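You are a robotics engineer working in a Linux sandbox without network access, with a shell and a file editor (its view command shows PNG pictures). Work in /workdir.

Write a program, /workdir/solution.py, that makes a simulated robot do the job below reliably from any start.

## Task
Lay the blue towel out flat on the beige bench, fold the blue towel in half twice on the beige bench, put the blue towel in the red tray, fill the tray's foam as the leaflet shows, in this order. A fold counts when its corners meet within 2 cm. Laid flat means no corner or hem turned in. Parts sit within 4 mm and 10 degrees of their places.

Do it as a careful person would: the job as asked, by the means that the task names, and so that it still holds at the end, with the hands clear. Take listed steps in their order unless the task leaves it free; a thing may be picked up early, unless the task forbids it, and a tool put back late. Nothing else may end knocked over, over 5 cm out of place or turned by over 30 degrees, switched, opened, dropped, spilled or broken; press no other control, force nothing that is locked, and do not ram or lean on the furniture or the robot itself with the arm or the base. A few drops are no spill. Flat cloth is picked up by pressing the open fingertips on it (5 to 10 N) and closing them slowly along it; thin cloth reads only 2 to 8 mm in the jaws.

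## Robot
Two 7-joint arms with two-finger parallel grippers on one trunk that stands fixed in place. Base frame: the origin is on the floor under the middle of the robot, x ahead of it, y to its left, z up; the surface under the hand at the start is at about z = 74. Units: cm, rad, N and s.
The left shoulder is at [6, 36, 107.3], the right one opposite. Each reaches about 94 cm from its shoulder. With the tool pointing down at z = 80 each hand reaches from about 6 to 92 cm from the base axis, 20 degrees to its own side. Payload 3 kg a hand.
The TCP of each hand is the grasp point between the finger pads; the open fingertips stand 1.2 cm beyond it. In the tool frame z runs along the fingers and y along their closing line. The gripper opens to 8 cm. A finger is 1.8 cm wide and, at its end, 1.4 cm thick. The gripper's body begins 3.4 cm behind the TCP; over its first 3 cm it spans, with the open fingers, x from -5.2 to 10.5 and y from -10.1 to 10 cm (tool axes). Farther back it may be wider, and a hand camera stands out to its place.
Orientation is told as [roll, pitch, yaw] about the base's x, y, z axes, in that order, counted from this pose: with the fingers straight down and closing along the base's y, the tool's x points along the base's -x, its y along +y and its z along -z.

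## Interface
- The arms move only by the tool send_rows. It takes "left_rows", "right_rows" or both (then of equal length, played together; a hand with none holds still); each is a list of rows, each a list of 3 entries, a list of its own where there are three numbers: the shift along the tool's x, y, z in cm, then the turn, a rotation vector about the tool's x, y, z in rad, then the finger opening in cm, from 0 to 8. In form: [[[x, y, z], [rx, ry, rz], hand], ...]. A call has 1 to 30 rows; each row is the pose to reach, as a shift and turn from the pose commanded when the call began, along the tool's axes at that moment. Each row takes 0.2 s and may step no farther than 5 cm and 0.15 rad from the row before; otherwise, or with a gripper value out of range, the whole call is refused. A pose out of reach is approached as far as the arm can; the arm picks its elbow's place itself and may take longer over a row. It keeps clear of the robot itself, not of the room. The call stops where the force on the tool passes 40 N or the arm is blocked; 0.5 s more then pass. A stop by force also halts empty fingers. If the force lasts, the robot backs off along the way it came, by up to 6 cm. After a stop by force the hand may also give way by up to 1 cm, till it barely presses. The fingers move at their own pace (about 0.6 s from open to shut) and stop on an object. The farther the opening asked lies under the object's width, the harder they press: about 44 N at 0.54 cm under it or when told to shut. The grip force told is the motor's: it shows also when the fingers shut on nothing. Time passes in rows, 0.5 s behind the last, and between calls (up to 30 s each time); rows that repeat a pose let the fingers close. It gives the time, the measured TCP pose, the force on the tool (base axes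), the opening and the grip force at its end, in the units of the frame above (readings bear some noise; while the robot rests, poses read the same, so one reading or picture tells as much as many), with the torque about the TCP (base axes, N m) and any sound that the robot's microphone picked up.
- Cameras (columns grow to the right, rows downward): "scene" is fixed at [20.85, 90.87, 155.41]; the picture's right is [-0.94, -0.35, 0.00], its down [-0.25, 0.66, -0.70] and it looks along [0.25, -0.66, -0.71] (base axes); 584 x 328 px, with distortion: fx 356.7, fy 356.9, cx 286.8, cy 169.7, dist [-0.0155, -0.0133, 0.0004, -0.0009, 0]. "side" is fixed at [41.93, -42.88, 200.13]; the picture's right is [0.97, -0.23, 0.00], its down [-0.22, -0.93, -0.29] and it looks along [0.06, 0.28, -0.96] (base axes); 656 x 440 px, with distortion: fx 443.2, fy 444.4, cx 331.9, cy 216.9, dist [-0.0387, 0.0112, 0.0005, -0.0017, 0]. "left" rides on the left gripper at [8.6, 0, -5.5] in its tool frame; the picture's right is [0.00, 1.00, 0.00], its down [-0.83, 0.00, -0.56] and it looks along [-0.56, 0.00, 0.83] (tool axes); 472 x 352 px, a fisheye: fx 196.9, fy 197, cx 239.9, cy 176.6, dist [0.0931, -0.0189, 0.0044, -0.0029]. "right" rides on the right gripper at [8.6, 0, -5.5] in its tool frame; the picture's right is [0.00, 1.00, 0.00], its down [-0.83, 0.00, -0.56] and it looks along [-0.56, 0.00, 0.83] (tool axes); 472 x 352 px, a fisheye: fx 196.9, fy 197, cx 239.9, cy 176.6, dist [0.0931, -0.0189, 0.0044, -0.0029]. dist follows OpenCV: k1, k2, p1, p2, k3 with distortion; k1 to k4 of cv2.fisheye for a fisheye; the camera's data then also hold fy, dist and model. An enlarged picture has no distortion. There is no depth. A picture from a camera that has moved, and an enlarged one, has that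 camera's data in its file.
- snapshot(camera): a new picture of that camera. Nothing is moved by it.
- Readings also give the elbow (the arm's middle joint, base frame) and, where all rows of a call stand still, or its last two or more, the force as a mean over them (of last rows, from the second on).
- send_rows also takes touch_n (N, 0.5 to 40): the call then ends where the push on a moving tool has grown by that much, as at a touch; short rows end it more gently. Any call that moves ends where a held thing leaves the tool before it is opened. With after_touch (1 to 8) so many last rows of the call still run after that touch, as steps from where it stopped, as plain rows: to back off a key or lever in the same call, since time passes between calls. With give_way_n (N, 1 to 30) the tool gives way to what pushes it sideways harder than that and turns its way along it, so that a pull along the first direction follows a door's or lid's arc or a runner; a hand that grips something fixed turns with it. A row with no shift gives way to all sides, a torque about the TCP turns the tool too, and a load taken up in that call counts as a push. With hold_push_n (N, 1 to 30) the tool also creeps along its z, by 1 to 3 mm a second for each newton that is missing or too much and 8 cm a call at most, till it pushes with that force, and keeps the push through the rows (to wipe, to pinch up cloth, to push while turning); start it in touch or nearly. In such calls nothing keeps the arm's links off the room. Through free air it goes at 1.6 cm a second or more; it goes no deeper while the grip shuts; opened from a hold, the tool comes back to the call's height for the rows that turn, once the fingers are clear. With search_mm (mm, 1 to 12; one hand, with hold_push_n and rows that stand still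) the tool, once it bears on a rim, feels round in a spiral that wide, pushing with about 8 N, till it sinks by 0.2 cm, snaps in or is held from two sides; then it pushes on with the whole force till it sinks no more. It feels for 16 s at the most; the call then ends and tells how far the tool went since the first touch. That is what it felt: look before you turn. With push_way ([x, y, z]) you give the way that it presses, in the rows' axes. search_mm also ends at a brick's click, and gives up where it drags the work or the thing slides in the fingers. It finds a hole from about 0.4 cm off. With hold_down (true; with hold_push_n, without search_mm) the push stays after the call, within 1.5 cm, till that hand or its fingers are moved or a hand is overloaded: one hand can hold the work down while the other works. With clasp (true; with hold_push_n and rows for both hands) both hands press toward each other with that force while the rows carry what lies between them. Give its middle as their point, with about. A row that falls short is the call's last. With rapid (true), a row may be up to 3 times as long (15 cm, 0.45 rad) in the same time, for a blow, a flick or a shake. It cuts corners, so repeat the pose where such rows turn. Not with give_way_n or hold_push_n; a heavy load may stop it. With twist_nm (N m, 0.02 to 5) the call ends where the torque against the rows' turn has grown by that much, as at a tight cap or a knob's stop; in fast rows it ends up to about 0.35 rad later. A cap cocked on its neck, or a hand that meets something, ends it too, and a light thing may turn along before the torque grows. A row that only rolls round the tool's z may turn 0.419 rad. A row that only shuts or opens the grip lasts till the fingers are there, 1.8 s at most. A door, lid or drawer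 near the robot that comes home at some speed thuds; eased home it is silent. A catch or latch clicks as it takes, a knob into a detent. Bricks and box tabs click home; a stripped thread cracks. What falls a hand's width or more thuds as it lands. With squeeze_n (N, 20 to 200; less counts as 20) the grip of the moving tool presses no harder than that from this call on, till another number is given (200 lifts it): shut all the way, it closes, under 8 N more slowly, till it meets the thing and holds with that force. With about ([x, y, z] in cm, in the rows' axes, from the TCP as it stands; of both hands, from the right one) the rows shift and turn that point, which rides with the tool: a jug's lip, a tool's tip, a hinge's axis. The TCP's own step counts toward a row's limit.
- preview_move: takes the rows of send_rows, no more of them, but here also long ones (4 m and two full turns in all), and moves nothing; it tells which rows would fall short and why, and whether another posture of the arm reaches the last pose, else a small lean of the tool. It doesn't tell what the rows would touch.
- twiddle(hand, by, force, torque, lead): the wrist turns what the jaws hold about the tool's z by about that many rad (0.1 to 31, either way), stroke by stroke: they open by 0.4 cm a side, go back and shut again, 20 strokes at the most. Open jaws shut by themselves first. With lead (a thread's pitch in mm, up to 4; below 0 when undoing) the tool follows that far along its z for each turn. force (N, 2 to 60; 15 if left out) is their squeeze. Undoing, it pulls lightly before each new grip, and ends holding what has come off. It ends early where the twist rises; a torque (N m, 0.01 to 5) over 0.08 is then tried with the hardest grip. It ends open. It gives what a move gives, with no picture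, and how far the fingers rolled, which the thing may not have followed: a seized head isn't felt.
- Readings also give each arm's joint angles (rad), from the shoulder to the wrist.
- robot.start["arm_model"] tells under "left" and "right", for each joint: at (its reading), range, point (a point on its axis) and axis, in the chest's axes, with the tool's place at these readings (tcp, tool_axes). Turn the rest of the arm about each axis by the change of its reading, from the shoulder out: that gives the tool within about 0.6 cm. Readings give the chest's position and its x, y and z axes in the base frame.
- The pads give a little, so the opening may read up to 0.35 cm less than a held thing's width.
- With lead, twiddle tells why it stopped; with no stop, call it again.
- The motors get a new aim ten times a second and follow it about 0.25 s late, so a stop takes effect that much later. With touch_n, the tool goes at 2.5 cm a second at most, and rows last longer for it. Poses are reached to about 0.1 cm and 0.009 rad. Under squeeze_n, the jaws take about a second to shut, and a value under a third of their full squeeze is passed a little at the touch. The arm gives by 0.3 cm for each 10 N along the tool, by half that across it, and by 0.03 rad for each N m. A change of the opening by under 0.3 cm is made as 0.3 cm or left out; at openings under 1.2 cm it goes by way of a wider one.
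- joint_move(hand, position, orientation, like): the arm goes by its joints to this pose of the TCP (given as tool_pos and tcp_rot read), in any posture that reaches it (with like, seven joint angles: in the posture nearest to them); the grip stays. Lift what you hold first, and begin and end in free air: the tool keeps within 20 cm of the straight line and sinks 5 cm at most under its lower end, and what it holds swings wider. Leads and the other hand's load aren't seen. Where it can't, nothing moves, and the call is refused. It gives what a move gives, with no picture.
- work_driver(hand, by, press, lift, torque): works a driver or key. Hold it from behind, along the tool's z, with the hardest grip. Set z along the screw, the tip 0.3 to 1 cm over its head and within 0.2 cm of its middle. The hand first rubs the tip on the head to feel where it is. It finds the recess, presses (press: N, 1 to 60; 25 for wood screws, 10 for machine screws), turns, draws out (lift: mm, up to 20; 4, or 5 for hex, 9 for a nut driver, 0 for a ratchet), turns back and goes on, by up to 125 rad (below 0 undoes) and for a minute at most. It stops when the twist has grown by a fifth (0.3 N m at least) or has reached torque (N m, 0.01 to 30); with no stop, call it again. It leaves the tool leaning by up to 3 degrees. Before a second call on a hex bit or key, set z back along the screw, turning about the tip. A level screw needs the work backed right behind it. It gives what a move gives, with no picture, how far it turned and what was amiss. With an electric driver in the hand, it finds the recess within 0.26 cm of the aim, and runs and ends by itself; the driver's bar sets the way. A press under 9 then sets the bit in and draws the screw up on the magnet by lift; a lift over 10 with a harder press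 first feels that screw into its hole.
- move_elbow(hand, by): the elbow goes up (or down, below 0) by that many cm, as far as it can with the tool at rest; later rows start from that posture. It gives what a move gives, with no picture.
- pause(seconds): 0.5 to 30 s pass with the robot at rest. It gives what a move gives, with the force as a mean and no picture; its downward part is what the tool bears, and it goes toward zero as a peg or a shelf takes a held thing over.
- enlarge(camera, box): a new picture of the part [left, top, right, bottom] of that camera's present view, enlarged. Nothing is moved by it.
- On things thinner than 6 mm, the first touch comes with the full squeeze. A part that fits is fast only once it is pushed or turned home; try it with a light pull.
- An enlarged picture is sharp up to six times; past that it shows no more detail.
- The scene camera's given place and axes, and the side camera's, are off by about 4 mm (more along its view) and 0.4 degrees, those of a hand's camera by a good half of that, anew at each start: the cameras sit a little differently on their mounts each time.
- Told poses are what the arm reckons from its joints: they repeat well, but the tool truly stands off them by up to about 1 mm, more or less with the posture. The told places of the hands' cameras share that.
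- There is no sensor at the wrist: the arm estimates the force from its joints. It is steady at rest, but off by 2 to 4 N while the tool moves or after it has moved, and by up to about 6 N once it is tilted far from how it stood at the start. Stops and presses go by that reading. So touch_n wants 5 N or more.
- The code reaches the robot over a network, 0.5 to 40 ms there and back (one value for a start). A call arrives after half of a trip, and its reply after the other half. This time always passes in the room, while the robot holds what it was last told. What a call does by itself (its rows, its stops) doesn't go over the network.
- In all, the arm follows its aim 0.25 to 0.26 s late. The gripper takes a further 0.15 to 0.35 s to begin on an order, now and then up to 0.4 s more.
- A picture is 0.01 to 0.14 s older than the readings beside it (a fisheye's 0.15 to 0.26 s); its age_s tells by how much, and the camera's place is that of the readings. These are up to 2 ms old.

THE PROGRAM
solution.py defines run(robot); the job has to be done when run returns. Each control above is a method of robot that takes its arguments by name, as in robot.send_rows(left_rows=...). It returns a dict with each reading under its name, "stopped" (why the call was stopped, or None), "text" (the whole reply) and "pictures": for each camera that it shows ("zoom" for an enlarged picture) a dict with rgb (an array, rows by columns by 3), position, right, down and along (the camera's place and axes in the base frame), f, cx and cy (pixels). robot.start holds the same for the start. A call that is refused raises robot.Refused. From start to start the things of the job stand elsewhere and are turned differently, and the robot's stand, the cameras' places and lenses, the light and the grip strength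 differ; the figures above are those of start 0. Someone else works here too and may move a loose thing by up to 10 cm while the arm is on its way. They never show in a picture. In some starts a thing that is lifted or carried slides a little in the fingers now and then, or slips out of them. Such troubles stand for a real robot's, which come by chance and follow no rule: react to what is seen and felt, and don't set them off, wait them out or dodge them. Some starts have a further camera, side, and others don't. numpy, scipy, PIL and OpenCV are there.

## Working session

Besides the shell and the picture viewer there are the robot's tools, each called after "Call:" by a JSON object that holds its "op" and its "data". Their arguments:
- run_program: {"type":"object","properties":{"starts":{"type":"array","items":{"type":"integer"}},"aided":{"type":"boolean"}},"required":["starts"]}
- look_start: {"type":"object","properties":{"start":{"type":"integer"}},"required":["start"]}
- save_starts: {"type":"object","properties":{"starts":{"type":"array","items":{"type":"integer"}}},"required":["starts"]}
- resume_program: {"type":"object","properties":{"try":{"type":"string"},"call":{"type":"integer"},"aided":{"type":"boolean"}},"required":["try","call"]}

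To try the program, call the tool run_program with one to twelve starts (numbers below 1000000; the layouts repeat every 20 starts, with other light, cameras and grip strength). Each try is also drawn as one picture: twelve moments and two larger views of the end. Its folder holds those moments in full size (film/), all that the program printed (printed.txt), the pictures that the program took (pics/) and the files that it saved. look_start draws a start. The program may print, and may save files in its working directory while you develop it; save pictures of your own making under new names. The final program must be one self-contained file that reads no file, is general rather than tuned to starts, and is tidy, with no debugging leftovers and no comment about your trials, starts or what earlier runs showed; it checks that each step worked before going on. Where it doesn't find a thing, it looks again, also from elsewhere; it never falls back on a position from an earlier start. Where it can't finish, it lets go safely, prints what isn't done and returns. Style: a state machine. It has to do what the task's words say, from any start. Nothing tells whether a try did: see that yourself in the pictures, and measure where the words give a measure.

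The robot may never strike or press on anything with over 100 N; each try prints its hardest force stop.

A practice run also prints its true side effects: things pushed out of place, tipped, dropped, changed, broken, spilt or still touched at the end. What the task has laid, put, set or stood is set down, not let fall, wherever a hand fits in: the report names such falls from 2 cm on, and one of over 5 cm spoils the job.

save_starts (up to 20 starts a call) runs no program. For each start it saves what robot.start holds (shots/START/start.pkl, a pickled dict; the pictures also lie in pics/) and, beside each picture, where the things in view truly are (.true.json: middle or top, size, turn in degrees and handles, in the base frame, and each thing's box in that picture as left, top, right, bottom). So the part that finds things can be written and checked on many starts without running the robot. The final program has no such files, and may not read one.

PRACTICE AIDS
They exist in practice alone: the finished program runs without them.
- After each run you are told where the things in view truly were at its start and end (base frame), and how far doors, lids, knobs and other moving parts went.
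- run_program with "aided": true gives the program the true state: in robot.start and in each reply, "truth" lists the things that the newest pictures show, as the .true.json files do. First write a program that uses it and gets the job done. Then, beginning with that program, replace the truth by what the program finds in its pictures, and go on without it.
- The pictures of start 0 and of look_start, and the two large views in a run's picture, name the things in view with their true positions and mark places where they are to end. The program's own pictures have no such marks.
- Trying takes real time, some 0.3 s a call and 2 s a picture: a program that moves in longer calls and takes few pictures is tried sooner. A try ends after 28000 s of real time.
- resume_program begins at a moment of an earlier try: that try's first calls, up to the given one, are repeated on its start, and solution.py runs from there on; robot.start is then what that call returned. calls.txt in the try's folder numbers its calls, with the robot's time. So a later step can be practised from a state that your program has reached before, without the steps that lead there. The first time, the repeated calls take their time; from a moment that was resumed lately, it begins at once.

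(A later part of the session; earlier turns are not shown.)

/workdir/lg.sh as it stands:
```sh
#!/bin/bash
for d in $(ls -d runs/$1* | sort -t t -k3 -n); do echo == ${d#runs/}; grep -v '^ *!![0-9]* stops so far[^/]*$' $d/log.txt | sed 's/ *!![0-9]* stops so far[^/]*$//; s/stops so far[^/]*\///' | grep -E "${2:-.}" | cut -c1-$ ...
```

```bash
cd /workdir; cat src/1_see.py src/5_job.py
```

```text
# ---------------------------------------------------------------- seeing

def project(cam, points):
    """Pixels of base-frame points in a picture."""
    d = np.asarray(points, float) - cam["position"]
    x, y, z = d @ cam["right"], d @ cam["down"], d @ cam["along"]
    if cam.get("model") == "fisheye":
        r = np.hypot(x, y) + 1e-9
        t = np.arctan2(r, z)
        scale = t * np.polyval([*cam["dist"][3::-1], 1], t * t) / r
    else:
        scale = 1 / np.maximum(z, 1e-3)
    return np.stack([cam["f"] * x * scale + cam["cx"], cam.get("fy", cam["f"]) * y * scale + cam["cy"]], -1)


class TopView:
    """A picture redrawn as a map of a level plane: columns run along x, rows along y."""

    def __init__(self, cam, centre, half, z=BENCH_Z, res=0.1):
        half = np.broadcast_to(half, 2)
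        self.eye, self.origin, self.z, self.res = vec(*cam["position"]), vec(*centre[:2]) - half, z, res
        self.xy = np.stack(np.meshgrid(*(o + np.arange(0, 2 * h, res) for o, h in zip(self.origin, half))), -1)
        uv = project(cam, np.dstack([self.xy, np.full(self.xy.shape[:2], z)])).astype(np.float32)
        self.seen = ((uv > 0) & (uv < np.array(cam["rgb"].shape[1::-1]) - 1)).all(-1)
        smooth = cv2.GaussianBlur(cam["rgb"].astype(np.float32), (0, 0), 0.8)
        self.rgb = cv2.remap(smooth, uv[..., 0], uv[..., 1], cv2.INTER_LINEAR)

    def place(self, pixels):
        return self.origin + np.asarray(pixels, float) * self.res

    def cast(self, points):
        """Where points in space show on the map."""
        d = np.asarray(points, float) - self.eye
        return self.eye[:2] + d[..., :2] * (self.z - self.eye[2]) / np.minimum(d[..., 2:], -1.0)

    def sample(self, image, points):
        pixels = (self.cast(points) - self.origin) / self.res
        return map_coordinates(image, [pixels[..., 1], pixels[..., 0]], order=1, mode="nearest")

    def silhouette(self, points, margin=0.0):
        pixels = np.clip((self.cast(points) - self.origin) / self.res, -9999, 9999).astype(np.int32)
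        mask, hull = np.zeros(self.seen.shape, np.uint8), cv2.convexHull(pixels)
        cv2.fillConvexPoly(mask, hull, 1)
        cv2.polylines(mask, [hull], True, 1, 1 + int(2 * margin / self.res))
        return mask > 0

    def tint(self, paper):
        """Redness and blueness beside the bench's own colour, and brightness beside the pixel's surroundings."""
        c = self.rgb / paper + 0.08
        around = cv2.morphologyEx(c.max(-1), cv2.MORPH_CLOSE, np.ones((int(1.7 / self.res) | 1,) * 2))
        return np.log(c[..., 0] / c[..., 1]), np.log(c[..., 2] / c[..., 1]), c.max(-1) / around

    def patches(self, mask, least, speck=0.0, gap=0.0):
        """The rims of a mask's patches of at least that area, largest first."""
        mask = (mask & self.seen).astype(np.uint8)
        for operation, size in ((cv2.MORPH_OPEN, speck), (cv2.MORPH_CLOSE, gap)):
            kernel = cv2.getStructuringElement(cv2.MORPH_ELLIPSE, (int(size / self.res) | 1,) * 2)
            mask = cv2.morphologyEx(mask, operation, kernel)
        rims = sorted(cv2.findContours(mask, cv2.RETR_LIST, cv2.CHAIN_APPROX_NONE)[0], key=cv2.contourArea)
        return [self.place(rim[:, 0]) for rim in rims[::-1] if cv2.contourArea(rim) * self.res ** 2 > least]

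    def match(self, rim, shape, z, yaws):
        """The pose at height z in which a shape best fills a rim, and the mean misfit."""
        reach = (rim @ COMPASS).max(0) + self.res / 2
        level = z + shape[:, 2].mean()
        scale = (self.eye[2] - level) / (self.eye[2] - self.z)
        guess = self.eye[:2] + (rim.mean(0) - self.eye[:2]) * scale

        def misfit(p):
            return ((self.cast(posed(shape, vec(p[0], p[1], z, p[2]))) @ COMPASS).max(0) - reach) * scale

        yaw = min(yaws, key=lambda a: misfit([*guess, a]).std())
        fit = least_squares(lambda p: np.r_[misfit(p), 0.02 * (p[2] - yaw)], [*guess, yaw],
                            loss="soft_l1", f_scale=0.05, max_nfev=30)
        return vec(fit.x[0], fit.x[1], z, fit.x[2]), np.abs(fit.fun).mean()


def bench_colour(view):
    palest = view.rgb.min(-1)
    low, high = np.percentile(palest[view.seen], [60, 80])
    return np.median(view.rgb[view.seen & (palest >= low) & (palest <= high)], 0)


def is_towel(u, v, w):
    return (u < -0.25) & (v > 0.22)


def is_tray(u, v, w):
    return (u > 0.45) & (v > -0.3)


def is_brass(u, v, w):
    """Brass, or the glare on it."""
    return (u > -0.08) & (u < 0.3) & ((v < -0.11) | (np.abs(v - 0.1) < 0.055)) & (w > 0.7)


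def is_white(u, v, w):
    return np.hypot(u, v - 0.07) < 0.17


# a ring that tells a part from a speck on the bench or a shadow on the towel
PROOFS = {COUPLING: (turned((4.2, 0.85)), is_brass), LOCK: (turned((5.4, 0.45)), is_white)}


def rises(view, shade, lines, across):
    """How much a shade rises across each of the lines."""
    rise = view.sample(shade, lines + across) - view.sample(shade, lines - across)
    return 0.7 * np.median(rise, -1) + 0.3 * rise.mean(-1)


def find_edge(view, paper, farthest, depth, ys):
    """The x of the bench's front edge."""
    shade, xs = np.clip((view.rgb / paper).max(-1), 0.5, 1.0), farthest - np.arange(0, depth, 0.05)
    return xs[rises(view, shade, grid(xs, ys, [BENCH_Z])[:, :, 0], vec(0.2, 0, 0)).argmax()]


def find_bench(view, paper, tray):
    """The bench's front edge, its left end and the pose of the leaflet's lower right corner."""
    edge = find_edge(view, paper, tray[0] - 16, 15, tray[1] + np.arange(45, 75))
    shade, ys = np.clip((view.rgb / paper).max(-1), 0.57, 1.0), tray[1] + np.arange(60, 105, 0.1)
    lines = grid(edge + np.arange(2, 22), ys, [BENCH_Z])[:, :, 0].swapaxes(0, 1)
    end = ys[rises(view, shade, lines, vec(0, -0.4, 0)).argmax()]
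    v = view.tint(paper)[1]
    shade = np.clip(v, 0, 0.07) * (v < 0.2)
    feet = grid(edge + np.arange(20, 44, 0.2), [end - 25], [BENCH_Z], np.arange(-0.25, 0.25, 0.01)).reshape(-1, 4)
    line = np.outer(np.arange(-15, 10, 0.5), [0, 1, 0])
    foot = feet[rises(view, shade, np.array([posed(line, f) for f in feet]), vec(0.35, 0, 0)).argmax()]
    margin = posed(grid([0.6], np.arange(0, -36, -0.2), [0])[0, :, 0], foot)
    corner = margin[np.cumsum(view.sample(shade, margin) - 0.035).argmax()]
    return edge, end, vec(corner[0] - 0.6, corner[1], BENCH_Z, foot[3])


def find_parts(view, paper, hidden, floors):
    """Poses of the upright parts that a view shows; floors gives the height to look for each at."""
    tint, found, hidden = view.tint(paper), {}, hidden.copy()
    for part in sorted(floors, key=lambda p: (p is COUPLING, p is not OIL)):
        yaws = np.arange(0, part.period, 0.26) if part.period else [0.0]
        rims = view.patches(part.colour(*tint) & ~hidden, 0.6, speck=0.25, gap=0.1 if part is COUPLING else 0.4)
        fits = [view.match(rim, part.marker, floors[part], yaws) for rim in rims if np.ptp(rim, axis=0).max() < 12]
        if part in PROOFS:
            ring, colour = PROOFS[part]
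            fits = [fit for fit in fits if colour(*(view.sample(c, posed(ring, fit[0])) for c in tint)).mean() > 0.6]
        pose, misfit = min(fits, key=lambda fit: fit[1], default=(None, np.inf))
        if misfit < 0.1 + 0.004 * (view.eye[2] - BENCH_Z):
            found[part] = pose
            hidden |= view.silhouette(posed(part.body, pose), 0.3)
        globals().get('DBG', lambda *a: 0)(part, pose, misfit)
    return found


def pocket_distance(part, xy, tray):
    """Signed distance of level points from a pocket's wall."""
    pocket = pocket_of(part, tray)
    along = towards(pocket[3])
    offsets = (xy - pocket[:2]) @ np.array([along, perp(along)]).T
    return box_distance(offsets, part.hole) if part.period else norm(offsets) - part.hole[0]


def pocket_rays(view, tray, parts):
    """For each empty pocket in view, the sight lines that graze what shows of its yellow floor."""
    yellow = view.rgb[..., :2].min(-1) - view.rgb[..., 2]
    rays = {}
    for part in parts:
        near = (pocket_distance(part, view.xy, tray) < 0.8) & view.seen
        floor = yellow[near & (yellow > 12)]
        if floor.size * view.res ** 2 > 0.4:
            for rim in view.patches(near & (yellow > 0.45 * np.median(floor)), 0.3)[:1]:
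                rays[part] = np.c_[rim, np.full(len(rim), view.z)][::2] - view.eye
    return rays


def pocket_misfit(eye, rays, tray):
    """How far such sight lines miss their pocket's rim or the foot of its wall."""
    return np.concatenate([np.maximum(*(pocket_distance(part, (eye + r * (z - eye[2]) / r[:, 2:])[:, :2], tray)
                                        for z in (FOAM_Z, POCKET_Z))) for part, r in rays.items()])
# ---------------------------------------------------------------- the job

STEPS = ("lay the towel flat", "fold it twice", "put it in the tray", "fill the foam", "put the tray back")

# state: (how often it may be entered, where to go on after a setback in it)
STATES = {
    "survey": (3, "survey"),
    "clear": (8, "clear"),
    "make_room": (12, "make_room"),
    "assess": (40, "make_room"),
    "spread": (12, "make_room"),
    "draw_out": (14, "make_room"),
    "shake_out": (10, "make_room"),
    "fold_once": (7, "make_room"),
    "fold_twice": (7, "make_room"),
    "stow": (6, "make_room"),
    "dock": (10, "dock"),
    "fill": (20, "dock"),
    "tidy": (3, "tidy"),
}


class Job:
    """The state machine: each state does its step, checks it and names the next state."""

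    def __init__(self, robot):
        self.robot, self.rig = robot, Rig(robot)
        self.bench = Bench(self.rig)
        self.towel = Towel(self.rig, self.bench)
        self.visits, self.misses, self.done, self.rim = Counter(), Counter(), set(), None
        self.tried = []

    def run(self, state="survey"):
        while state:
            limit, fallback = STATES[state]
            self.visits[state] += 1
            if self.visits[state] > limit:
                print(f"Giving up on '{state}'.")
                state = None if state in ("survey", "tidy") else "tidy"
                continue
            try:
                print('>>', state, self.mark()) #DEV
                state = getattr(self, state)()
            except (Setback, self.robot.Refused) as trouble:
                print(f"Setback in '{state}': {trouble}")
                self.let_go()
                state = fallback
        undone = [step for step in STEPS if step not in self.done]
        print("Not done: " + "; ".join(undone) if undone else "The job is done.")

    def let_go(self):
        """Puts down whatever is held and takes the open hands up."""
        rig, bench = self.rig, self.bench
        with suppress(Setback, self.robot.Refused):
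            if bench.carried and rig.width[bench.carried[0]] > 1:
                bench.set_down(*bench.carried)
            elif not bench.carried and self.towel.lane is not None:
                self.towel.put_down()
        bench.carried = None
        for hand in HANDS:
            with suppress(self.robot.Refused):
                rig.fingers(**{hand: [min(8, max(rig.aim[hand][6], rig.width[hand] + 1.5, 3))] * 3})
                rig.attempt(**{hand: in_reach(hand, filled(way(z=max(88, rig.aim[hand][2])), rig.aim[hand]))})

    # ----- making ready

    def survey(self):
        self.bench.survey()
        self.towel.lane = self.bench.home[1] + 23.7
        self.towel.centre = self.towel.hint = vec(self.bench.edge + 22, self.towel.lane + 7)
        return "clear"

    def in_the_way(self, part, pose):
        return pose[1] - part.width() / 2 < self.bench.home[1] + 53

    def clear(self):
        """Stands the parts that are in the towel's way farther off."""
        bench = self.bench
        if self.visits["clear"] > 1:
            self.towel.ready(ELBOW_UP)
        bench.find_loose(bench.loose())
        while True:
            blocking = [part for part, pose in bench.parts.items() if self.in_the_way(part, pose)]
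            if not blocking:
                bench.withdraw("left")
                return "make_room"
            part = max(blocking, key=lambda p: p.height - 3 * self.misses[p])
            self.misses[part] += 1
            bench.shift("left", part, bench.free_spot("left", part, (bench.edge + 4, bench.leaflet[0] - 7), (bench.home[1] + 57, bench.end - 4)))
            self.misses[part] = 0

    def make_room(self):
        """Has the tray a little to the right, and the arms ready for the towel."""
        bench, aside = self.bench, self.bench.home - vec(0, 7, 0, 0)
        if norm(bench.tray[:2] - aside[:2]) > 1.5:
            if self.visits["make_room"] > 1:
                self.towel.ready(ELBOW_UP)
            bench.slide_tray(aside)
        bench.heap = bench.heap[:0]
        self.towel.ready(ELBOW_OUT)
        return "assess"

    # ----- the towel

    def look(self, folds):
        """Looks at the towel; tells whether it lies neatly with so many folds."""
        self.rim = self.towel.view(*((13, 105) if folds == 2 else (21, 116)))
        self.info(folds) #DEV
        return is_neat(self.towel.scene, self.rim, folds)

    def assess(self):
        """Chooses what brings the towel nearer to lying flat."""
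        self.done -= set(STEPS[:3])
        flat, box = self.look(0), Rectangle(self.rim)
        near = box.centre[0] - box.size[0] / 2 - self.bench.edge
        if flat and abs(box.centre[1] - self.towel.lane) < 4 and near < 6:
            self.done.add(STEPS[0])
            self.tried = []
            return "fold_once"
        if box.size[1] > 30 and area(self.rim) > 750 and near < 1 and self.tried[-2:] != ["draw_out"] * 2:
            state = "draw_out"
        elif area(self.rim) < 320 and self.visits["fold_twice"] and "shake_out" not in self.tried[-1:]:
            state = "shake_out"
        else:
            state = "shake_out" if self.tried[-2:] == ["spread"] * 2 else "spread"
        self.tried.append(state)
        return state

    def spread(self):
        choice = self.towel.hem_grasps(self.rim)
        if not choice:
            self.tried.append("shake_out")
            return "shake_out"
        self.towel.spread(*choice)
        return "assess"

    def draw_out(self):
        self.towel.draw_out(self.rim)
        return "assess"

    def shake_out(self):
        self.towel.shake_out(self.rim)
        return "assess"

    def fold_once(self):
        self.towel.fold_once(self.rim)
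        need(self.look(1), "the first fold is not neat")
        return "fold_twice"

    def fold_twice(self):
        self.towel.fold_twice(self.rim)
        need(self.look(2), "the second fold is not neat")
        self.done.add(STEPS[1])
        return "stow"

    def stow(self):
        bench = self.bench
        if norm(bench.berth()[:2] - bench.tray[:2]) > 1.5:
            bench.slide_tray(bench.berth())
            need(self.look(2), "the folded towel was disturbed")
        self.towel.stow(self.rim)
        self.look(2)
        inside = box_distance((self.rim - posed(COMPARTMENT, bench.tray)[:2]) @ posed(np.eye(3), bench.tray * [0, 0, 0, 1])[:2, :2].T, (11.1, 10.7))
        need(inside.max() < 0.5 and grooves(self.towel.scene, self.rim, 2.2) < 6, "the towel does not lie folded in the tray")
        self.done.add(STEPS[2])
        return "dock"

    # ----- the foam

    def dock(self):
        """Brings the foam within the left hand's reach, and finds it and the parts that are still to go in."""
        bench = self.bench
        self.towel.ready(ELBOW_UP)
        bench.withdraw("left")
        bench.slide_tray(bench.dock())
        bench.find_loose(bench.loose())
        bench.gauge_foam("left")
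        return "fill"

    def fill(self):
        bench = self.bench
        part = bench.loose()[0]
        bench.insert("left", part)
        bench.seating_error("left", part)
        if bench.loose():
            return "fill"
        self.done.add(STEPS[3])
        return "tidy"

    def tidy(self):
        """Slides the tray back to where it stood and takes the hands away."""
        bench = self.bench
        if STEPS[3] not in self.done:
            self.towel.ready(ELBOW_UP)
        bench.withdraw("left")
        bench.slide_tray(bench.home)
        self.done.add(STEPS[4])


def run(robot):
    Job(robot).run()
```

```bash
cd /workdir; cat src/3_parts.py dev.py
```

```text
# ---------------------------------------------------------------- the bench and its rigid things

class Bench:
    """What is known of the bench, and the handling of the tray and the parts on it."""

    def __init__(self, rig):
        self.rig = rig
        self.paper, self.parts, self.seated = {}, {}, []
        self.tray = self.home = self.leaflet = self.edge = self.end = None
        self.heap, self.carried = np.zeros((0, 3)), None

    # ----- finding things

    def survey(self):
        rig = self.rig
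        rig.move(**{h: way(z=112) for h in HANDS})
        rig.move(left=rig.overhead("left", (48, 42), 126))
        for station in ((48, -12), (50, -35), (58, 5)):
            rig.move(hold=1, right=rig.overhead("right", station, 126))
            view = TopView(rig.robot.snapshot(camera="right")["pictures"]["right"], (55, -10), (32, 50), 76, 0.2)
            self.paper["right"] = bench_colour(view)
            reds = view.patches(is_tray(*view.tint(self.paper["right"])), 250, gap=1.0)
            if reds:
                break
        need(reds, "the tray is not in sight")
        self.tray = vec(*(reds[0].mean(0) - vec(4, 0)), BENCH_Z, 0)
        self.find_tray()
        self.home = self.tray.copy()
        rig.move(hold=1, left=rig.overhead("left", self.tray[:2] + vec(-6, 61), 120))
        view = rig.look("left", self.tray[:2] + vec(0, 65), (27, 34))
        self.paper["left"] = bench_colour(view)
        self.edge, self.end, self.leaflet = find_bench(view, self.paper["left"], self.tray)

    def find_tray(self):
        """Places the tray by its red rim, from above."""
        for offset in ((-5, 0), (-2, 8), (-2, -8)):
            self.rig.move(hold=1, right=[way(z=max(90, self.rig.pos["right"][2])),
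                                         self.rig.overhead("right", self.tray[:2] + offset, 120)])
            view = self.rig.look("right", self.tray, (28, 24), 77)
            for rim in view.patches(is_tray(*view.tint(self.paper["right"])), 250, gap=1.5)[:1]:
                pose, misfit = view.match(rim, TRAY, BENCH_Z, np.arange(-0.6, 0.61, 0.1))
                self.tray = pose
                if misfit < 0.5:
                    return
        raise Setback("the tray's rim is not in sight")

    def spot_parts(self, hand, view, wanted):
        """The wanted parts that stand on the bench in a view."""
        hidden = view.silhouette(posed(LEAFLET, self.leaflet), 0.3) | view.silhouette(posed(TRAY, self.tray), 0.3)
        found = find_parts(view, self.paper[hand], hidden, {part: BENCH_Z for part in wanted})
        return {part: pose for part, pose in found.items() if self.edge < pose[0] < self.edge + 50 and pose[1] < self.end}

    def find_loose(self, wanted):
        """Searches the bench from above for parts that are not in the foam."""
        missing = set(wanted)
        side = self.home[1] + 11.5
        for x, y in ((14, 50), (22, 20), (8, 64), (22, 40), (8, 5)):
            self.withdraw("right")
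            self.rig.move(hold=1, left=[way(z=max(90, self.rig.pos["left"][2])),
                                        self.rig.overhead("left", (self.edge + x, side + y), 116)])
            for centre in grid(self.edge + max(x - 7, 11) + vec(0, 19), side + y + vec(-12, 12)).reshape(-1, 2):
                view = self.rig.look("left", centre, (12, 15), 77, 0.07)
                for part, pose in self.spot_parts("left", view, self.loose()).items():
                    if (np.abs(view.cast(pose[:3] + vec(0, 0, 4)) - centre) < vec(11.5, 14.5)).all():
                        self.parts[part] = pose
                        missing.discard(part)
            if not missing:
                return
        raise Setback("not found standing: " + ", ".join(part.name for part in missing))

    def loose(self):
        return [part for part in LEAFLET_ORDER if part not in self.seated]

    # ----- planning

    def obstacles(self, but=None):
        others = [posed(part.body, pose) for part, pose in self.parts.items() if part is not but]
        wall = grid([self.edge + 47.5], self.home[1] + np.arange(-10, 52, 2), BENCH_Z + np.arange(4, 25, 4)).reshape(-1, 3)
        return np.vstack([posed(LEAFLET, self.leaflet), wall, posed(TRAY, self.tray), self.heap, *others])

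    def stance(self, hand, part, pose, hold, play, skews=(0,)):
        """The best waypoint to have a part at a pose between the fingers: (merit, room, waypoint)."""
        twist, tip, level = hold
        obstacles, period = self.obstacles(part), part.period or np.pi / 12
        obstacles = obstacles[norm(obstacles[:, :2] - pose[:2]) < 22]
        options = []
        for turns, skew in product(range(-int(5 / period), int(5 / period) + 1), skews):
            yaw = wrap(pose[3] + twist, period) + period * turns + skew
            grasp = way(pose, pose[2] + level, yaw, leaning(towards(yaw), tip), min(part.width(twist + skew) + 2 * play, 8))
            cost = strain(hand, grasp)
            if cost < 8:
                clear = room(grasp, obstacles)
                options.append((min(clear, 1.5, 4 * clear - 1.5) - cost - 5 * abs(skew), clear, grasp))
        return max(options, key=lambda option: option[0], default=(-np.inf, -np.inf, None))

    def plan(self, hand, part, goal, shallow=False):
        """Waypoints to take a part and to set it down at a goal, and the least room at either."""
        plans, highest = [], part.waist + 0.35
        skews = (0, -0.4, 0.4) if part.period and goal[2] == BENCH_Z else (0,)
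        for twist, tip in product((0, np.pi / 2) if part is BITS else (0,), (0, 0.35, 0.7) if part is OIL else (0, 0.3, -0.3)):
            lowest = max(2.4 if goal[2] == BENCH_Z else 3.35 + 0.6 * abs(tip), part.waist - 0.9, part.height - 3.3 / np.cos(tip))
            for level in [highest] if shallow else np.linspace(lowest, highest, 1 + int((highest - lowest) / 0.3 + 0.5)):
                take = self.stance(hand, part, self.parts[part], (twist, tip, level), 0.5 if shallow else 0.8, skews)
                put = self.stance(hand, part, goal, (twist, tip, level), 0.45)
                merit = take[0] + put[0] - 0.3 * twist - 2 * abs(tip) - (4 if part is OIL else 1.5) * level
                plans.append((merit, take[2], put[2], min(take[1], put[1])))
        _, grasp, put, clear = max(plans, key=lambda plan: plan[0])
        need(grasp is not None and put is not None, f"the {part.name} is out of reach")
        return grasp, put, clear

    def free_spot(self, hand, part, xs, ys):
        """A handy place in a region that keeps a part away from the others."""
        spots = grid(np.arange(*xs), np.arange(*ys)).reshape(-1, 2)
        gaps = [norm(spots - pose[:2]) - 3 * (OIL in (part, other)) for other, pose in self.parts.items() if other is not part]
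        gaps.append(2 * (spots - self.leaflet[:2]) @ -towards(self.leaflet[3]) - 8)
        merit = np.minimum(np.min(gaps, 0), 10) - 0.03 * norm(spots - self.parts[part][:2])
        merit -= 0.5 * np.maximum(37 - norm(spots - SHOULDER[hand][:2]), 0)
        return vec(*spots[merit.argmax()], BENCH_Z, 0)

    def track(self, hand, goal, obstacles, radius):
        """Level points to a goal, over the bench and, where that is cheap, round what stands on it."""
        start = self.rig.aim[hand][:2]
        vias = grid(self.edge + np.arange(4, 28, 3), np.linspace(start[1], goal[1], 7)).reshape(-1, 2)
        sheet, best = posed(LEAFLET[:22], self.leaflet)[:, :2], (np.inf, None)
        for via in ((start + goal[:2]) / 2, *vias):
            line = np.vstack([np.linspace(a, b, 2 + int(norm(b - a) / 2.5))[1:] for a, b in ((start, via), (via, goal[:2]))])
            tops = ((norm(line[:, None] - obstacles[:, :2]) < radius) * (obstacles[:, 2] - BENCH_Z)).max(1)
            span = norm(line - SHOULDER[hand][:2])
            toll = 1 + 0.6 * tops + np.maximum(35 - span, 0) + 3 * np.maximum(span - max(span[0], span[-1], 66), 0)
            toll += np.maximum(10 - norm(line[:, None] - sheet).min(1), 0)
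            cost = toll @ norm(np.diff(line, axis=0, prepend=[start]))
            best = min(best, (cost, np.vstack([start, line])), key=lambda option: option[0])
        return best[1]

    def travel(self, hand, goal, lowest, part=None):
        """Takes a hand, and the part in it, over a waypoint: at the lowest height, or as much higher as is needed."""
        start, obstacles = self.rig.aim[hand], self.obstacles(part)
        below, radius = (self.carried[2][2] - BENCH_Z, part.body[:, 0].max() + 3) if part else (0, 0)
        line = self.track(hand, goal, obstacles[len(LEAFLET)::3], radius)
        run = np.r_[0, np.cumsum(norm(np.diff(line, axis=0)) + 1e-3)]
        floor = np.array([max(lowest, obstacles[norm(obstacles[:, :2] - xy) < radius, 2].max(initial=0) + below + 1.2) for xy in line])
        if part:
            floor = np.maximum(floor, (box_distance(line - self.tray[:2], (20, 14)) < 0) * (BENCH_Z + below + 3.8))

        def route(late):
            poses = start + np.outer(np.clip((run / run[-1] - max(late, 0)) / (1 - abs(late)), 0, 1), goal - start)
            poses[:, :2], poses[:, 2], poses[:, 6] = line, floor, self.rig.width[hand]
            for pose in poses:
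                while room(pose, obstacles) < 1.0 and pose[2] < lowest + 14:
                    pose[2] += 1
            return poses

        poses = min(map(route, (0, 0.35, -0.35)), key=lambda option: option[:, 2].sum())
        poses[:, 2] = (poses[:, 2] - 0.8 * np.abs(run[:, None] - run)).max(1)
        poses[:, 2], poses[:, 6] = np.maximum(poses[:, 2], start[2] - 0.8 * run), start[6]
        if not part:
            poses = [poses[0], *(in_reach(hand, pose) for pose in poses[:0:-2][::-1]), way(z=lowest)]
        self.rig.move(step=4.9, hold=1, **{hand: poses})

    def withdraw(self, hand):
        """Takes an empty hand up and out to its own side."""
        y = self.home[1] + (66 if hand == "left" else -8)
        rest = way((self.edge + 12, y), 104, 0, (0, 0), 8)
        if norm(self.rig.aim[hand][:3] - rest[:3]) > 1:
            self.rig.move(**{hand: [way(z=max(90, self.rig.aim[hand][2])), way(z=max(96, self.rig.aim[hand][2])), rest]})

    # ----- handling parts

    def hover(self, part, grasp):
        """The upright waypoint from which to look at a part: over it, or nearer to the robot if something is in the way."""
        obstacles = self.obstacles(part)
        poses = [way(grasp[:2] - AHEAD * back, 87, grasp[3], (0, 0), 8) for back in range(7)]
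        return max(poses, key=lambda pose: min(room(pose, obstacles), 1.1))

    def inspect(self, hand, part, goal):
        """Looks at a part and what is round it from close above, with the hand turned to take it."""
        rig = self.rig
        grasp = self.plan(hand, part, goal)[0]
        for _ in range(4):
            if rig.aim[hand][6] < 8:
                rig.fingers(**{hand: 8})
            self.travel(hand, self.hover(part, grasp), 87)
            view = rig.look(hand, grasp, 8, 77, 0.05)
            found = self.spot_parts(hand, view, self.loose())
            need(part in found, f"the {part.name} is not where it was")
            self.parts.update({p: pose for p, pose in found.items() if p is part or norm(pose[:2] - grasp[:2]) < 7})
            rims = view.patches(is_towel(*view.tint(self.paper[hand])), 15)
            self.heap = np.vstack([self.heap[:0], *(np.c_[rim, np.full(len(rim), z)][::8] for rim in rims for z in (76.5, 78.5))])
            before, grasp = grasp, self.plan(hand, part, goal)[0]
            if norm(grasp[:2] - before[:2]) < 1.5 and abs(grasp[3] - before[3]) < 0.6:
                return

    def take(self, hand, part, goal, shallow=False):
        """Grips a part; gives the waypoint at which to set it down."""
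        rig = self.rig
        grasp, put, clear = self.plan(hand, part, goal, shallow)
        print('take', hand[0], part.name[:3], '%.1f' % clear, np.round(grasp[:6], 1), np.round(put[3], 1), end=' ') #DEV
        need(clear > -0.5 or shallow, f"no room to take the {part.name}")
        rig.move(**{hand: [way(grasp, 87, grasp[3], grasp[4:6], 8), way(z=BENCH_Z + part.height + 2, grip=grasp[6])]})
        need(rig.attempt(step=1.5, options={"touch_n": 8}, **{hand: grasp}) or rig.pos[hand][2] < grasp[2] + 0.25,
             f"a finger met something by the {part.name}")
        rig.fingers({"squeeze_n": 40}, **{hand: [0, 0]})
        self.check_held(hand, part, put)
        self.carried = hand, part, filled(way(grip=put[6]), grasp)
        return put

    def check_held(self, hand, part, put):
        need(abs(self.rig.width[hand] - put[6] + 1) < 0.5, f"the {part.name} is not in the fingers")

    def let_go(self, hand, opening):
        self.carried = None
        self.rig.fingers(**{hand: [opening] * 3})
        self.rig.move(hold=1, **{hand: in_reach(hand, filled(way(z=87), self.rig.aim[hand]))})

    def set_down(self, hand, part, put):
        """Carries a part to a waypoint on the bench and leaves it standing there."""
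        rig = self.rig
        self.travel(hand, put, put[2] + 1.5, part)
        self.check_held(hand, part, put)
        if rig.aim[hand][2] > put[2] + 1.9:
            rig.move(**{hand: way(z=put[2] + 1.7)})
        rig.attempt(step=0.4, options={"touch_n": 6}, **{hand: way(z=put[2] - 0.3)})
        print('set %.2f' % (rig.pos[hand][2] - put[2]), rig.width[hand]) #DEV
        self.let_go(hand, put[6])

    def shift(self, hand, part, goal):
        """Stands a part elsewhere on the bench; one that is close to the towel is taken by its very top and eased away first."""
        self.inspect(hand, part, goal)
        pose = self.parts[part]
        close = norm(self.heap[:, :2] - pose[:2]).min(initial=np.inf) < part.width() / 2 + 1
        put = self.take(hand, part, goal, shallow=close)
        if close:
            obstacles = self.obstacles(part)[:, :2]
            aside = max(pose[:2] + 5 * COMPASS.T, key=lambda xy: norm(obstacles - xy).min())
            self.rig.move(step=1.0, **{hand: [way(z=put[2] + 0.3), way(aside)]})
        self.set_down(hand, part, put)
        self.parts[part] = goal

    # ----- the tray and its foam

    def berth(self):
        """The place, as near to the right as may be, at which the left hand reaches the tray's compartment."""
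        pose = self.home - vec(0, 7, 0, 0)
        while norm(posed(COMPARTMENT + vec(9.6, 6.7, 0), pose)[:2] - SHOULDER["left"][:2]) > 88:
            pose[:2] += -0.5 * AHEAD if pose[0] > self.home[0] - 7 else 0.5 * LEFT
        return pose

    def dock(self):
        """The place at which the left hand, upright, reaches all of the foam."""
        pose = self.home.copy()
        while pose[1] < self.leaflet[1] - 15 and (pose[1] < -10 or norm(pocket_of(COUPLING, pose)[:2] - SHOULDER["left"][:2]) > 69):
            pose[1] += 0.5
        return pose

    def slide_tray(self, goal):
        """Draws the tray to a place, unless it is there, by the middle of its right wall."""
        rig = self.rig
        self.find_tray()
        if norm(self.tray[:2] - goal[:2]) < 1.5:
            return
        start, end = (posed([1.0, -11.2, 2.3], pose) for pose in (self.tray, goal))
        self.travel("right", way(start, 88, self.tray[3], (0, 0), 8), 88)
        rig.move(right=way(z=79.5, grip=3.4))
        need(rig.attempt(step=1.0, options={"touch_n": 8}, right=way(z=start[2])), "a finger met the tray's rim")
        rig.fingers({"squeeze_n": 40}, right=[0, 0])
        need(0.1 < rig.width["right"] < 1.5, "the tray's wall is not in the fingers")
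        try:
            rig.move(step=1.0, turn=0.04, hold=1, right=way(end, yaw=goal[3]))
        finally:
            self.let_go("right", 3.0)
        self.tray = goal.copy()
        self.find_tray()
        self.parts.update({part: pocket_of(part, self.tray) for part in self.seated})
        need(norm(self.tray[:2] - goal[:2]) < 1.5, "the tray did not follow")

    def gauge_foam(self, hand):
        """Fits the foam's pose and the seat of a hand's camera to views of the empty pockets from several sides."""
        rig, views = self.rig, []
        middle = posed([-11, 0, 0], self.tray)[:2]
        self.travel(hand, way(middle, 92, 0, (0, 0), 8), 92)
        for turn, offset, z in ((0, 4, 92), (0, 0, 83), (1.5, 4, 90), (2.9, 3, 87)):
            yaw = -SIGN[hand] * turn
            rig.move(hold=2, **{hand: way(middle + towards(yaw) * offset, max(z, 87 if self.seated else 0), yaw, (0, 0), 8)})
            view = rig.look(hand, middle, (6.5, 11), FOAM_Z, 0.04)
            rays = pocket_rays(view, self.tray, self.loose())
            if rays:
                views.append((view.eye, rays, rig.axes[hand]))
        need(len(views) > 2, "the foam's pockets are not in sight")

        def misfit(p):
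            tray, errors = vec(p[0], p[1], BENCH_Z, p[2]), [(p[3:] + rig.trim[hand]) * np.repeat([0.7, 30], 3)]
            for eye, rays, axes in views:
                turn = Rotation.from_rotvec(axes @ p[6:]).as_matrix()
                errors.append(pocket_misfit(eye + axes @ p[3:6], {k: r @ turn.T for k, r in rays.items()}, tray))
            return np.concatenate(errors)

        fit = least_squares(misfit, np.r_[self.tray[[0, 1, 3]], np.zeros(6)], loss="soft_l1", f_scale=0.03, x_scale="jac", max_nfev=30)
        print('gauge', fit.x, '%.3f' % np.median(np.abs(fit.fun))) #DEV
        need(np.median(np.abs(fit.fun)) < 0.07, "the foam's pockets do not match")
        self.tray[[0, 1, 3]] = fit.x[:3]
        rig.trim[hand] = rig.trim[hand] + fit.x[3:]

    def insert(self, hand, part):
        """Takes a part from the bench and seats it in its pocket."""
        rig, pocket = self.rig, pocket_of(part, self.tray)
        self.inspect(hand, part, pocket)
        put = self.take(hand, part, pocket)
        rim = put[2] + FOAM_Z - POCKET_Z
        self.travel(hand, put, put[2] + 1.0, part)
        self.check_held(hand, part, put)
        rig.move(hold=1, **{hand: way(z=rim + 1.0)})
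        rig.attempt(step=0.3, options={"touch_n": 8}, **{hand: way(z=put[2] - 0.4)})
        print('in', rig.pos[hand] - put[:3], rig.width[hand], end=' ') #DEV
        if rig.pos[hand][2] > put[2] + 0.5:
            rig.attempt(hold=9, options={"hold_push_n": 10, "search_mm": 5, "push_way": (-rig.axes[hand][2]).tolist()}, **{hand: way()})
            print('  search', rig.pos[hand] - put[:3], rig.force[hand], rig.width[hand], end=' ') #DEV
        need(rig.pos[hand][2] < rim - 0.6, f"the {part.name} does not go into its pocket")
        self.parts[part] = pocket
        self.seated.append(part)
        self.let_go(hand, put[6])

    def seating_error(self, hand, part):
        """How far a part shows from where it would if it sat on the floor of its pocket."""
        pocket = pocket_of(part, self.tray)
        view = self.rig.look(hand, pocket, 7, POCKET_Z + part.marker[:, 2].mean(), 0.05)
        found = find_parts(view, self.paper[hand], ~view.silhouette(posed(part.marker, pocket), 1.2), {part: POCKET_Z})
        print('seat', found[part][:2] - pocket[:2] if found else None) #DEV
        return norm(found[part][:2] - pocket[:2]) if found else np.inf
import re,sys,os,time,pickle
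import numpy as np
np.set_printoptions(precision=2,suppress=True,legacy='1.25',linewidth=200)
class Spy:
    """logs every call"""
    def __init__(s,robot):
        s._r=robot; s.start=robot.start; s.Refused=robot.Refused; s.truth={}; s.n=0; s.t0=time.time(); s.t=0
        s.f=open('calls.log','w',buffering=1); s._see(robot.start)
        s.no=int(re.findall(r'start(\d+)',os.getcwd())[-1])
        s.T=pickle.load(open('/workdir/data/truth.pkl','rb'))[s.no%20]
        s.edge=s.T['beige bench_top']['top'][0]-23.75; s.ty=s.T['red tray']['centre'][1]+11.5; s.o=np.array([s.edge,s.ty,74])
        if 'left' not in s.start.get('pictures',{}) or 'right' not in s.start['pictures']:
            s.start=dict(s.start); s.start['pictures']={}
            for c in('left','right'): q=robot.snapshot(camera=c); s._see(q); s.start['pictures'].update(q['pictures'])
            s.start.setdefault('arm_model',pickle.load(open('/workdir/shots/0/start.pkl','rb'))['arm_model'])
        sys.stdout=open('log.txt','w',buffering=1)
    def _see(s,r):
        for t in r.get('truth',[]): s.truth[t['name']+('_top' if 'top' in t else '')]=t
    def __getattr__(s,name):
        fn=getattr(s._r,name)
        def call(**kw):
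            r=fn(**kw); s._see(r); s.n+=1
            o=' '.join(f'{k}={v}' for k,v in kw.items() if not k.endswith('rows'))
            hs=[h for h in('left','right') if h+'_rows' in kw or kw.get('hand')==h]
            l=f"{s.n} {name} {o}"
            if 'left_tool_pos' in r:
                s.t=r['time']; l+=f" t{r['time']}"
                for h in hs: l+=f" |{h[0]}{len(kw.get(h+'_rows',[]))} {r[h+'_tool_pos']} {np.round(r[h+'_tcp_rot'],2).tolist()} w{r[h+'_gripper_width']} F{r[h+'_ft_force']} q{np.round(r[h+'_joint angles'],1).tolist()}"
            known=('tool_pos','tcp_rot','ft_force','torque:','gripper_width','grip_force','joint angles','elbow:','joints allow','chest ','time:','mean force','stops so far','stops so')
            ex=[x for x in r['text'].split('\n') if x.strip() and not any(k in x for k in known)] if name not in('snapshot','enlarge') else []
            if ex:
                l+=' !! '+' / '.join(ex)
                if name!='preview_move' and 'changed by as much' not in ex[0] and 'since the first touch' not in ex[0]: print(f'  !!{s.n}',re.sub(r' out of reach, approached as far as the arm can| \(the readings are from after the stop\)|; the commanded pose is now the measured one|the force on the tool passed its| \(1 is at the shoulder\)','',' / '.join(ex))[:150])
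            s.f.write(l.replace(', ',',')+'\n')
            return r
        return call
    def tw(s,tag):
        t=s.truth.get('blue towel')
        if t: print(f"[{tag}] #{s.n} t{s.t:.0f}/{time.time()-s.t0:.0f}",' '.join('(%.1f %.1f %.1f)'%tuple(np.array(c)-s.o) for c in t.get('own_corners')),t.get('lies_open'),'top %.1f'%(t.get('top_z')-74),s.meet())
        else: print(f"[{tag}] #{s.n} t{s.t:.0f}/{time.time()-s.t0:.0f}")
    def meet(s):
        o=s.own(); d=sorted(np.linalg.norm(o[i]-o[k]) for i in range(4) for k in range(i))
        return 'MEET %.1f'%d[-1] if d[-1]<8 else 'meet %.1f'%d[1] if d[1]<8 else ''
    def report(s):
        T=s.truth
        if 'red tray' not in T: return
        from main import LEAFLET_ORDER,pocket_of,vec,wrap
        t=T['red tray']; tray=vec(*t['centre'][:2],74,np.radians(t['yaw']+90)); s.tw('end')
        print('END tray',tray[:2]-s.T['red tray']['centre'][:2],'%.1f'%np.degrees(tray[3]),' '.join('%s %.2f/%.2f/%.0f'%(p.name[:3],np.linalg.norm(T[p.name]['centre'][:2]-pocket_of(p,tray)[:2]),T[p.name]['centre'][2]-s.T[p.name]['centre'][2]-.5,np.degrees(wrap(np.radians(T[p.name]['yaw'])-pocket_of(p,tray)[3],p.period)) if p.period else 0) for p in LEAFLET_ORDER if p.name in T))
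    def own(s): return np.array(s.truth['blue towel']['own_corners'])[:,:2]
    def keep(s,name,obj): pickle.dump((obj,s.truth),open(name+'.pkl','wb'))

def load(f):
    import json,cv2
    c=json.load(open(f[:-3]+'json')); c={k:(np.array(v) if isinstance(v,list) else v) for k,v in c.items()}; c['rgb']=cv2.imread(f)[...,::-1].copy(); return c
```

```bash
cd /workdir; ./lg.sh 061 'look1|look2|lifted\]|arc|seen|down\]|jut|corner|place' 170 | head -120
```

```text
== 061_start164
  place [ 9.2 10.8  2.   1.9]
[look1] #101 t194/591 (-3.2 23.9 -0.4) (26.5 7.7 0.1) (26.8 7.4 0.3) (-2.9 23.4 0.0) 0.52 top 1.3 meet 0.6
  jut 2.14 edge -0.94
[lifted] #110 t207/651 (1.2 21.6 4.2) (26.0 7.7 0.1) (25.8 7.4 0.2) (0.8 21.2 4.8) 0.45 top 4.8 meet 0.6
  corner [-0.83 -0.13]
[arc] #112 t212/685 (18.8 12.5 9.7) (26.0 7.7 0.1) (25.8 7.4 0.2) (18.5 12.0 10.3) 0.27 top 10.3 meet 0.5
   seen [26.01  7.13]
[down] #115 t215/710 (23.1 9.6 2.2) (26.0 7.7 0.1) (25.8 7.4 0.2) (23.0 9.1 2.7) 0.26 top 3.3 MEET 3.5
[look2] #119 t223/740 (26.8 8.0 0.9) (26.0 7.7 0.1) (25.8 7.4 0.3) (27.1 7.6 0.6) 0.26 top 2.0 MEET 1.3
[look2] #133 t245/788 (26.8 8.0 0.9) (26.0 7.7 0.1) (25.8 7.4 0.3) (27.1 7.6 0.6) 0.26 top 2.0 MEET 1.3
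[lifted] #143 t260/866 (26.3 6.7 1.1) (26.8 7.1 0.1) (27.0 6.7 0.3) (28.0 6.8 0.7) 0.21 top 4.7 MEET 1.6
[down] #154 t276/997 (25.8 -16.7 1.3) (26.5 -14.5 0.5) (27.2 -15.0 0.7) (28.3 -14.7 1.1) 0.25 top 3.1 MEET 3.2
[look2] #158 t285/1031 (25.3 -16.7 1.2) (26.1 -14.5 0.5) (26.8 -15.0 0.7) (27.8 -14.8 1.1) 0.28 top 2.5 MEET 3.1
take l air 1.1 [62.7 37.2 77.5 -1.  -0.3 -0.1] -3.4 in [ 0.02 -0.08  1.74] 2.05   search [-0.06  0.15 -0.04] [-1.61  1.79  7.52] 2.05 seat [ 0.03 -0.01]
== 061_start165
  place [4.1 2.2 9.6 2.5]
[look1] #114 t206/612 (-2.8 16.4 -0.3) (29.0 4.9 0.1) (28.8 4.8 0.2) (-2.4 16.2 0.2) 0.52 top 1.4 meet 0.4
  jut 1.74 edge -0.70
[lifted] #124 t220/674 (1.8 14.8 4.7) (28.8 4.8 0.1) (27.5 4.3 0.1) (1.9 15.6 5.6) 0.45 top 5.6 meet 1.4
  corner [-0.61 -1.11]
[arc] #126 t224/702 (19.8 8.4 10.1) (28.8 4.8 0.1) (27.5 4.3 0.1) (20.0 9.2 11.0) 0.27 top 11.0 meet 1.4
   seen [28.07  3.86]
[down] #129 t228/729 (24.8 5.4 2.9) (28.8 4.8 0.1) (27.6 4.3 0.2) (25.2 6.1 3.8) 0.26 top 3.8 MEET 4.0
[look2] #133 t236/758 (27.1 4.9 0.8) (28.8 4.8 0.1) (27.6 4.3 0.2) (27.9 3.9 0.6) 0.27 top 2.1 MEET 1.7
[look2] #147 t259/809 (27.1 4.9 0.8) (28.8 4.8 0.1) (27.6 4.3 0.2) (27.9 3.9 0.6) 0.27 top 2.1 MEET 1.7
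[lifted] #156 t272/876 (25.8 3.6 0.8) (29.5 4.3 0.1) (28.6 3.8 0.2) (28.8 3.2 0.7) 0.21 top 5.1 MEET 3.9
[down] #167 t290/1009 (24.6 -26.4 0.9) (26.1 -22.1 0.5) (27.5 -25.5 1.0) (27.8 -24.0 2.2) 0.24 top 3.6 MEET 4.6
[look2] #171 t300/1048 (24.1 -26.2 1.0) (25.5 -22.2 0.5) (26.9 -25.6 1.0) (27.2 -24.0 2.2) 0.27 top 3.4 MEET 4.2
take l oil 1.3 [48.9 51.  78.3  0.4 -0.3  0.6] 0.8 in [ 0.14 -0.14  1.61] 3.11   search [-0.   -0.07 -0.19] [-1.85  1.4   5.37] 3.11 seat [0.03 0.08]
== 061_start171
  place [4.8 2.  7.  2.1]
[look1] #88 t157/490 (-2.5 20.6 -0.1) (28.8 8.0 0.1) (29.0 7.8 0.2) (-2.2 20.2 0.5) 0.52 top 1.1 meet 0.5
  jut 1.49 edge -0.57
[lifted] #98 t171/557 (2.2 18.9 4.5) (28.0 7.9 0.1) (27.0 7.2 0.1) (2.3 19.7 5.6) 0.44 top 5.6 meet 1.2
  corner [-1.26 -0.68]
[arc] #100 t176/588 (20.3 12.0 10.0) (28.1 7.9 0.1) (27.0 7.2 0.1) (20.8 12.7 11.0) 0.27 top 11.0 meet 1.3
   seen [27.9   7.37]
[down] #103 t179/611 (24.8 9.3 2.7) (28.1 7.9 0.1) (27.0 7.2 0.4) (25.1 10.1 3.8) 0.26 top 3.8 MEET 3.7
[look2] #107 t187/637 (27.0 8.5 0.9) (28.1 7.9 0.1) (27.1 7.2 0.1) (28.0 7.3 0.5) 0.26 top 2.5 MEET 1.6
[look2] #121 t208/684 (27.0 8.5 0.9) (28.1 7.9 0.1) (27.1 7.2 0.1) (28.0 7.3 0.5) 0.26 top 2.5 MEET 1.6
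[lifted] #131 t222/753 (27.3 7.6 0.9) (29.3 7.7 0.1) (28.8 6.9 0.1) (29.1 6.9 0.4) 0.21 top 4.9 MEET 2.0
[down] #141 t237/885 (26.8 -18.9 2.7) (25.6 -18.8 0.6) (26.0 -20.1 0.5) (28.1 -18.1 3.4) 0.23 top 3.4 MEET 2.9
[look2] #145 t247/921 (26.3 -18.9 2.6) (25.5 -18.7 0.6) (25.8 -20.0 0.5) (27.9 -18.0 3.5) 0.25 top 3.5 MEET 2.9
take l bit 1.9 [34.3 37.3 77.5  0.5 -0.1  0.3] 0.0 in [-0.08 -0.06  1.68] 5.36   search [ 0.13  0.01 -0.13] [-0.12 -0.31  4.05] 5.36 seat [-0.08  0.12]
take l air 1.1 [44.9 21.1 77.5 -3.4  0.1  0.3] -3.4 in [ 0.04 -0.02  1.74] 2.0   search [-0.16  0.   -0.04] [-0.52  0.47  4.91] 2.0 seat [ 0.04 -0.03]
== 061_start173
  place [6.9 3.1 2.  1.7]
[look1] #84 t152/491 (-2.7 19.7 -0.5) (28.5 7.1 0.1) (28.5 6.6 0.2) (-2.4 19.7 -0.2) 0.52 top 1.3 meet 0.5
  jut 1.62 edge -0.56
[lifted] #93 t165/550 (1.8 17.9 4.7) (28.2 7.3 0.1) (27.3 6.8 0.3) (1.9 18.6 5.6) 0.44 top 5.6 meet 1.0
  corner [-0.59  0.25]
[arc] #95 t170/583 (19.8 10.6 10.2) (28.2 7.3 0.1) (27.4 6.8 0.3) (20.1 11.2 11.1) 0.25 top 11.1 meet 0.9
   seen [27.86  6.77]
[down] #98 t173/609 (24.8 8.7 2.9) (28.2 7.3 0.1) (27.5 6.8 0.4) (25.1 9.3 3.8) 0.24 top 3.8 MEET 3.8
[look2] #102 t180/636 (29.3 7.8 0.4) (28.2 7.3 0.1) (27.5 6.8 0.3) (30.5 6.5 0.8) 0.27 top 2.2 MEET 2.9
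[look2] #116 t203/683 (29.3 7.8 0.4) (28.2 7.3 0.1) (27.5 6.8 0.3) (30.5 6.5 0.8) 0.27 top 2.2 MEET 2.9
[lifted] #125 t218/745 (29.5 5.7 0.8) (29.8 6.6 0.1) (29.5 6.1 0.1) (31.5 5.4 0.8) 0.22 top 4.8 MEET 2.2
[down] #134 t232/869 (26.2 -16.7 0.9) (27.6 -14.1 0.5) (27.8 -15.3 0.6) (28.0 -15.0 1.5) 0.24 top 3.3 MEET 3.0
[look2] #138 t242/905 (26.1 -16.6 1.0) (27.5 -14.0 0.5) (27.8 -15.1 0.6) (27.8 -14.8 1.5) 0.26 top 2.9 MEET 3.0
take l oil 1.3 [42.1 31.9 78.3 -1.6  0.7 -0. ] 0.8 in [ 0.16 -0.09  1.58] 3.08   search [ 0.12  0.15 -0.19] [0.5  0.38 5.68] 3.08 seat [-0.09 -0.08]
take l air 1.1 [41.5 38.8 77.5 -1.8 -0.3  0.1] -3.4 in [-0.05  0.    1.37] 2.03   search [-0.14  0.3  -0.25] [ 0.22 -0.03  5.98] 2.03 seat [-0.03  0.13]
== 061_start178
  place [1.  2.5 1.2 2.9]
[look1] #233 t421/1491 (29.5 -5.0 0.3) (-2.3 4.9 -0.2) (-2.6 4.7 -0.1) (29.0 -4.2 1.8) 0.52 top 1.8 meet 0.9
  jut 1.83 edge -0.59
[lifted] #242 t434/1539 (29.3 -4.9 0.4) (2.0 3.5 4.5) (1.9 3.3 4.6) (28.3 -4.3 1.7) 0.45 top 5.4 meet 1.2
  corner [-0.36  0.2 ]
[arc] #244 t439/1572 (29.3 -4.9 0.3) (20.6 -2.1 10.1) (20.6 -2.4 10.2) (28.3 -4.4 1.7) 0.27 top 10.9 meet 1.1
   seen [29.31 -5.09]
[down] #247 t442/1599 (29.3 -4.9 0.4) (26.0 -3.7 2.7) (26.0 -3.9 2.8) (28.5 -4.2 1.8) 0.26 top 3.5 MEET 3.5
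[look2] #251 t450/1625 (29.3 -4.9 0.3) (28.5 -3.7 2.3) (29.5 -4.5 1.9) (28.8 -4.5 1.7) 0.26 top 2.3 MEET 1.4
[lifted] #261 t463/1683 (30.0 -5.4 0.1) (28.9 -4.7 2.0) (30.8 -5.1 1.5) (29.9 -5.2 1.4) 0.2 top 5.1 MEET 1.8
[down] #271 t478/1795 (34.0 -27.5 0.5) (31.6 -26.8 2.8) (34.1 -26.0 2.0) (33.1 -27.2 2.5) 0.23 top 4.0 MEET 2.6
[look2] #275 t488/1826 (34.0 -27.4 0.5) (31.4 -26.6 2.8) (33.8 -25.8 2.0) (32.8 -27.1 2.5) 0.26 top 2.9 MEET 2.7
== 061_start179
  place [7.4 5.7 2.6 2.4]
[look1] #363 t708/2717 (28.7 2.6 1.4) (27.9 3.3 0.9) (-2.5 14.0 -0.6) (-2.5 14.0 -0.4) 0.51 top 2.0 meet 1.1
  jut 1.65 edge -0.91
[lifted] #373 t722/2773 (28.0 2.7 1.0) (27.7 3.5 1.0) (1.7 12.8 4.9) (1.6 13.0 5.6) 0.45 top 5.6 meet 0.9
  corner [-0.36  0.8 ]
[arc] #375 t726/2805 (28.2 2.7 1.2) (27.7 3.5 0.9) (20.4 6.1 10.4) (20.5 6.2 11.1) 0.26 top 11.1 meet 1.0
   seen [28.57  2.67]
[down] #378 t729/2828 (28.2 2.7 0.3) (27.7 3.6 0.2) (25.8 4.8 3.1) (25.9 5.0 3.8) 0.25 top 3.8 MEET 3.3
[look2] #382 t737/2851 (28.4 2.7 0.9) (27.7 3.7 0.7) (28.8 4.2 1.8) (29.0 3.6 2.7) 0.26 top 2.7 MEET 1.6
[look2] #396 t759/2888 (28.4 2.7 0.9) (27.7 3.7 0.7) (28.8 4.2 1.8) (29.0 3.6 2.7) 0.26 top 2.7 MEET 1.6
[lifted] #406 t772/2949 (29.2 2.7 0.6) (28.5 3.6 0.7) (29.4 3.9 1.8) (30.2 3.6 2.6) 0.2 top 5.2 MEET 1.8
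[down] #416 t788/3057 (26.8 -9.6 0.5) (26.0 -18.3 2.5) (26.7 -19.4 2.0) (30.4 -10.0 1.5) 0.23 top 6.2 meet 3.6
[look2] #420 t797/3087 (26.4 -9.5 0.5) (25.5 -18.4 2.3) (26.0 -19.4 1.7) (29.8 -10.2 1.6) 0.25 top 6.0 meet 3.5
```

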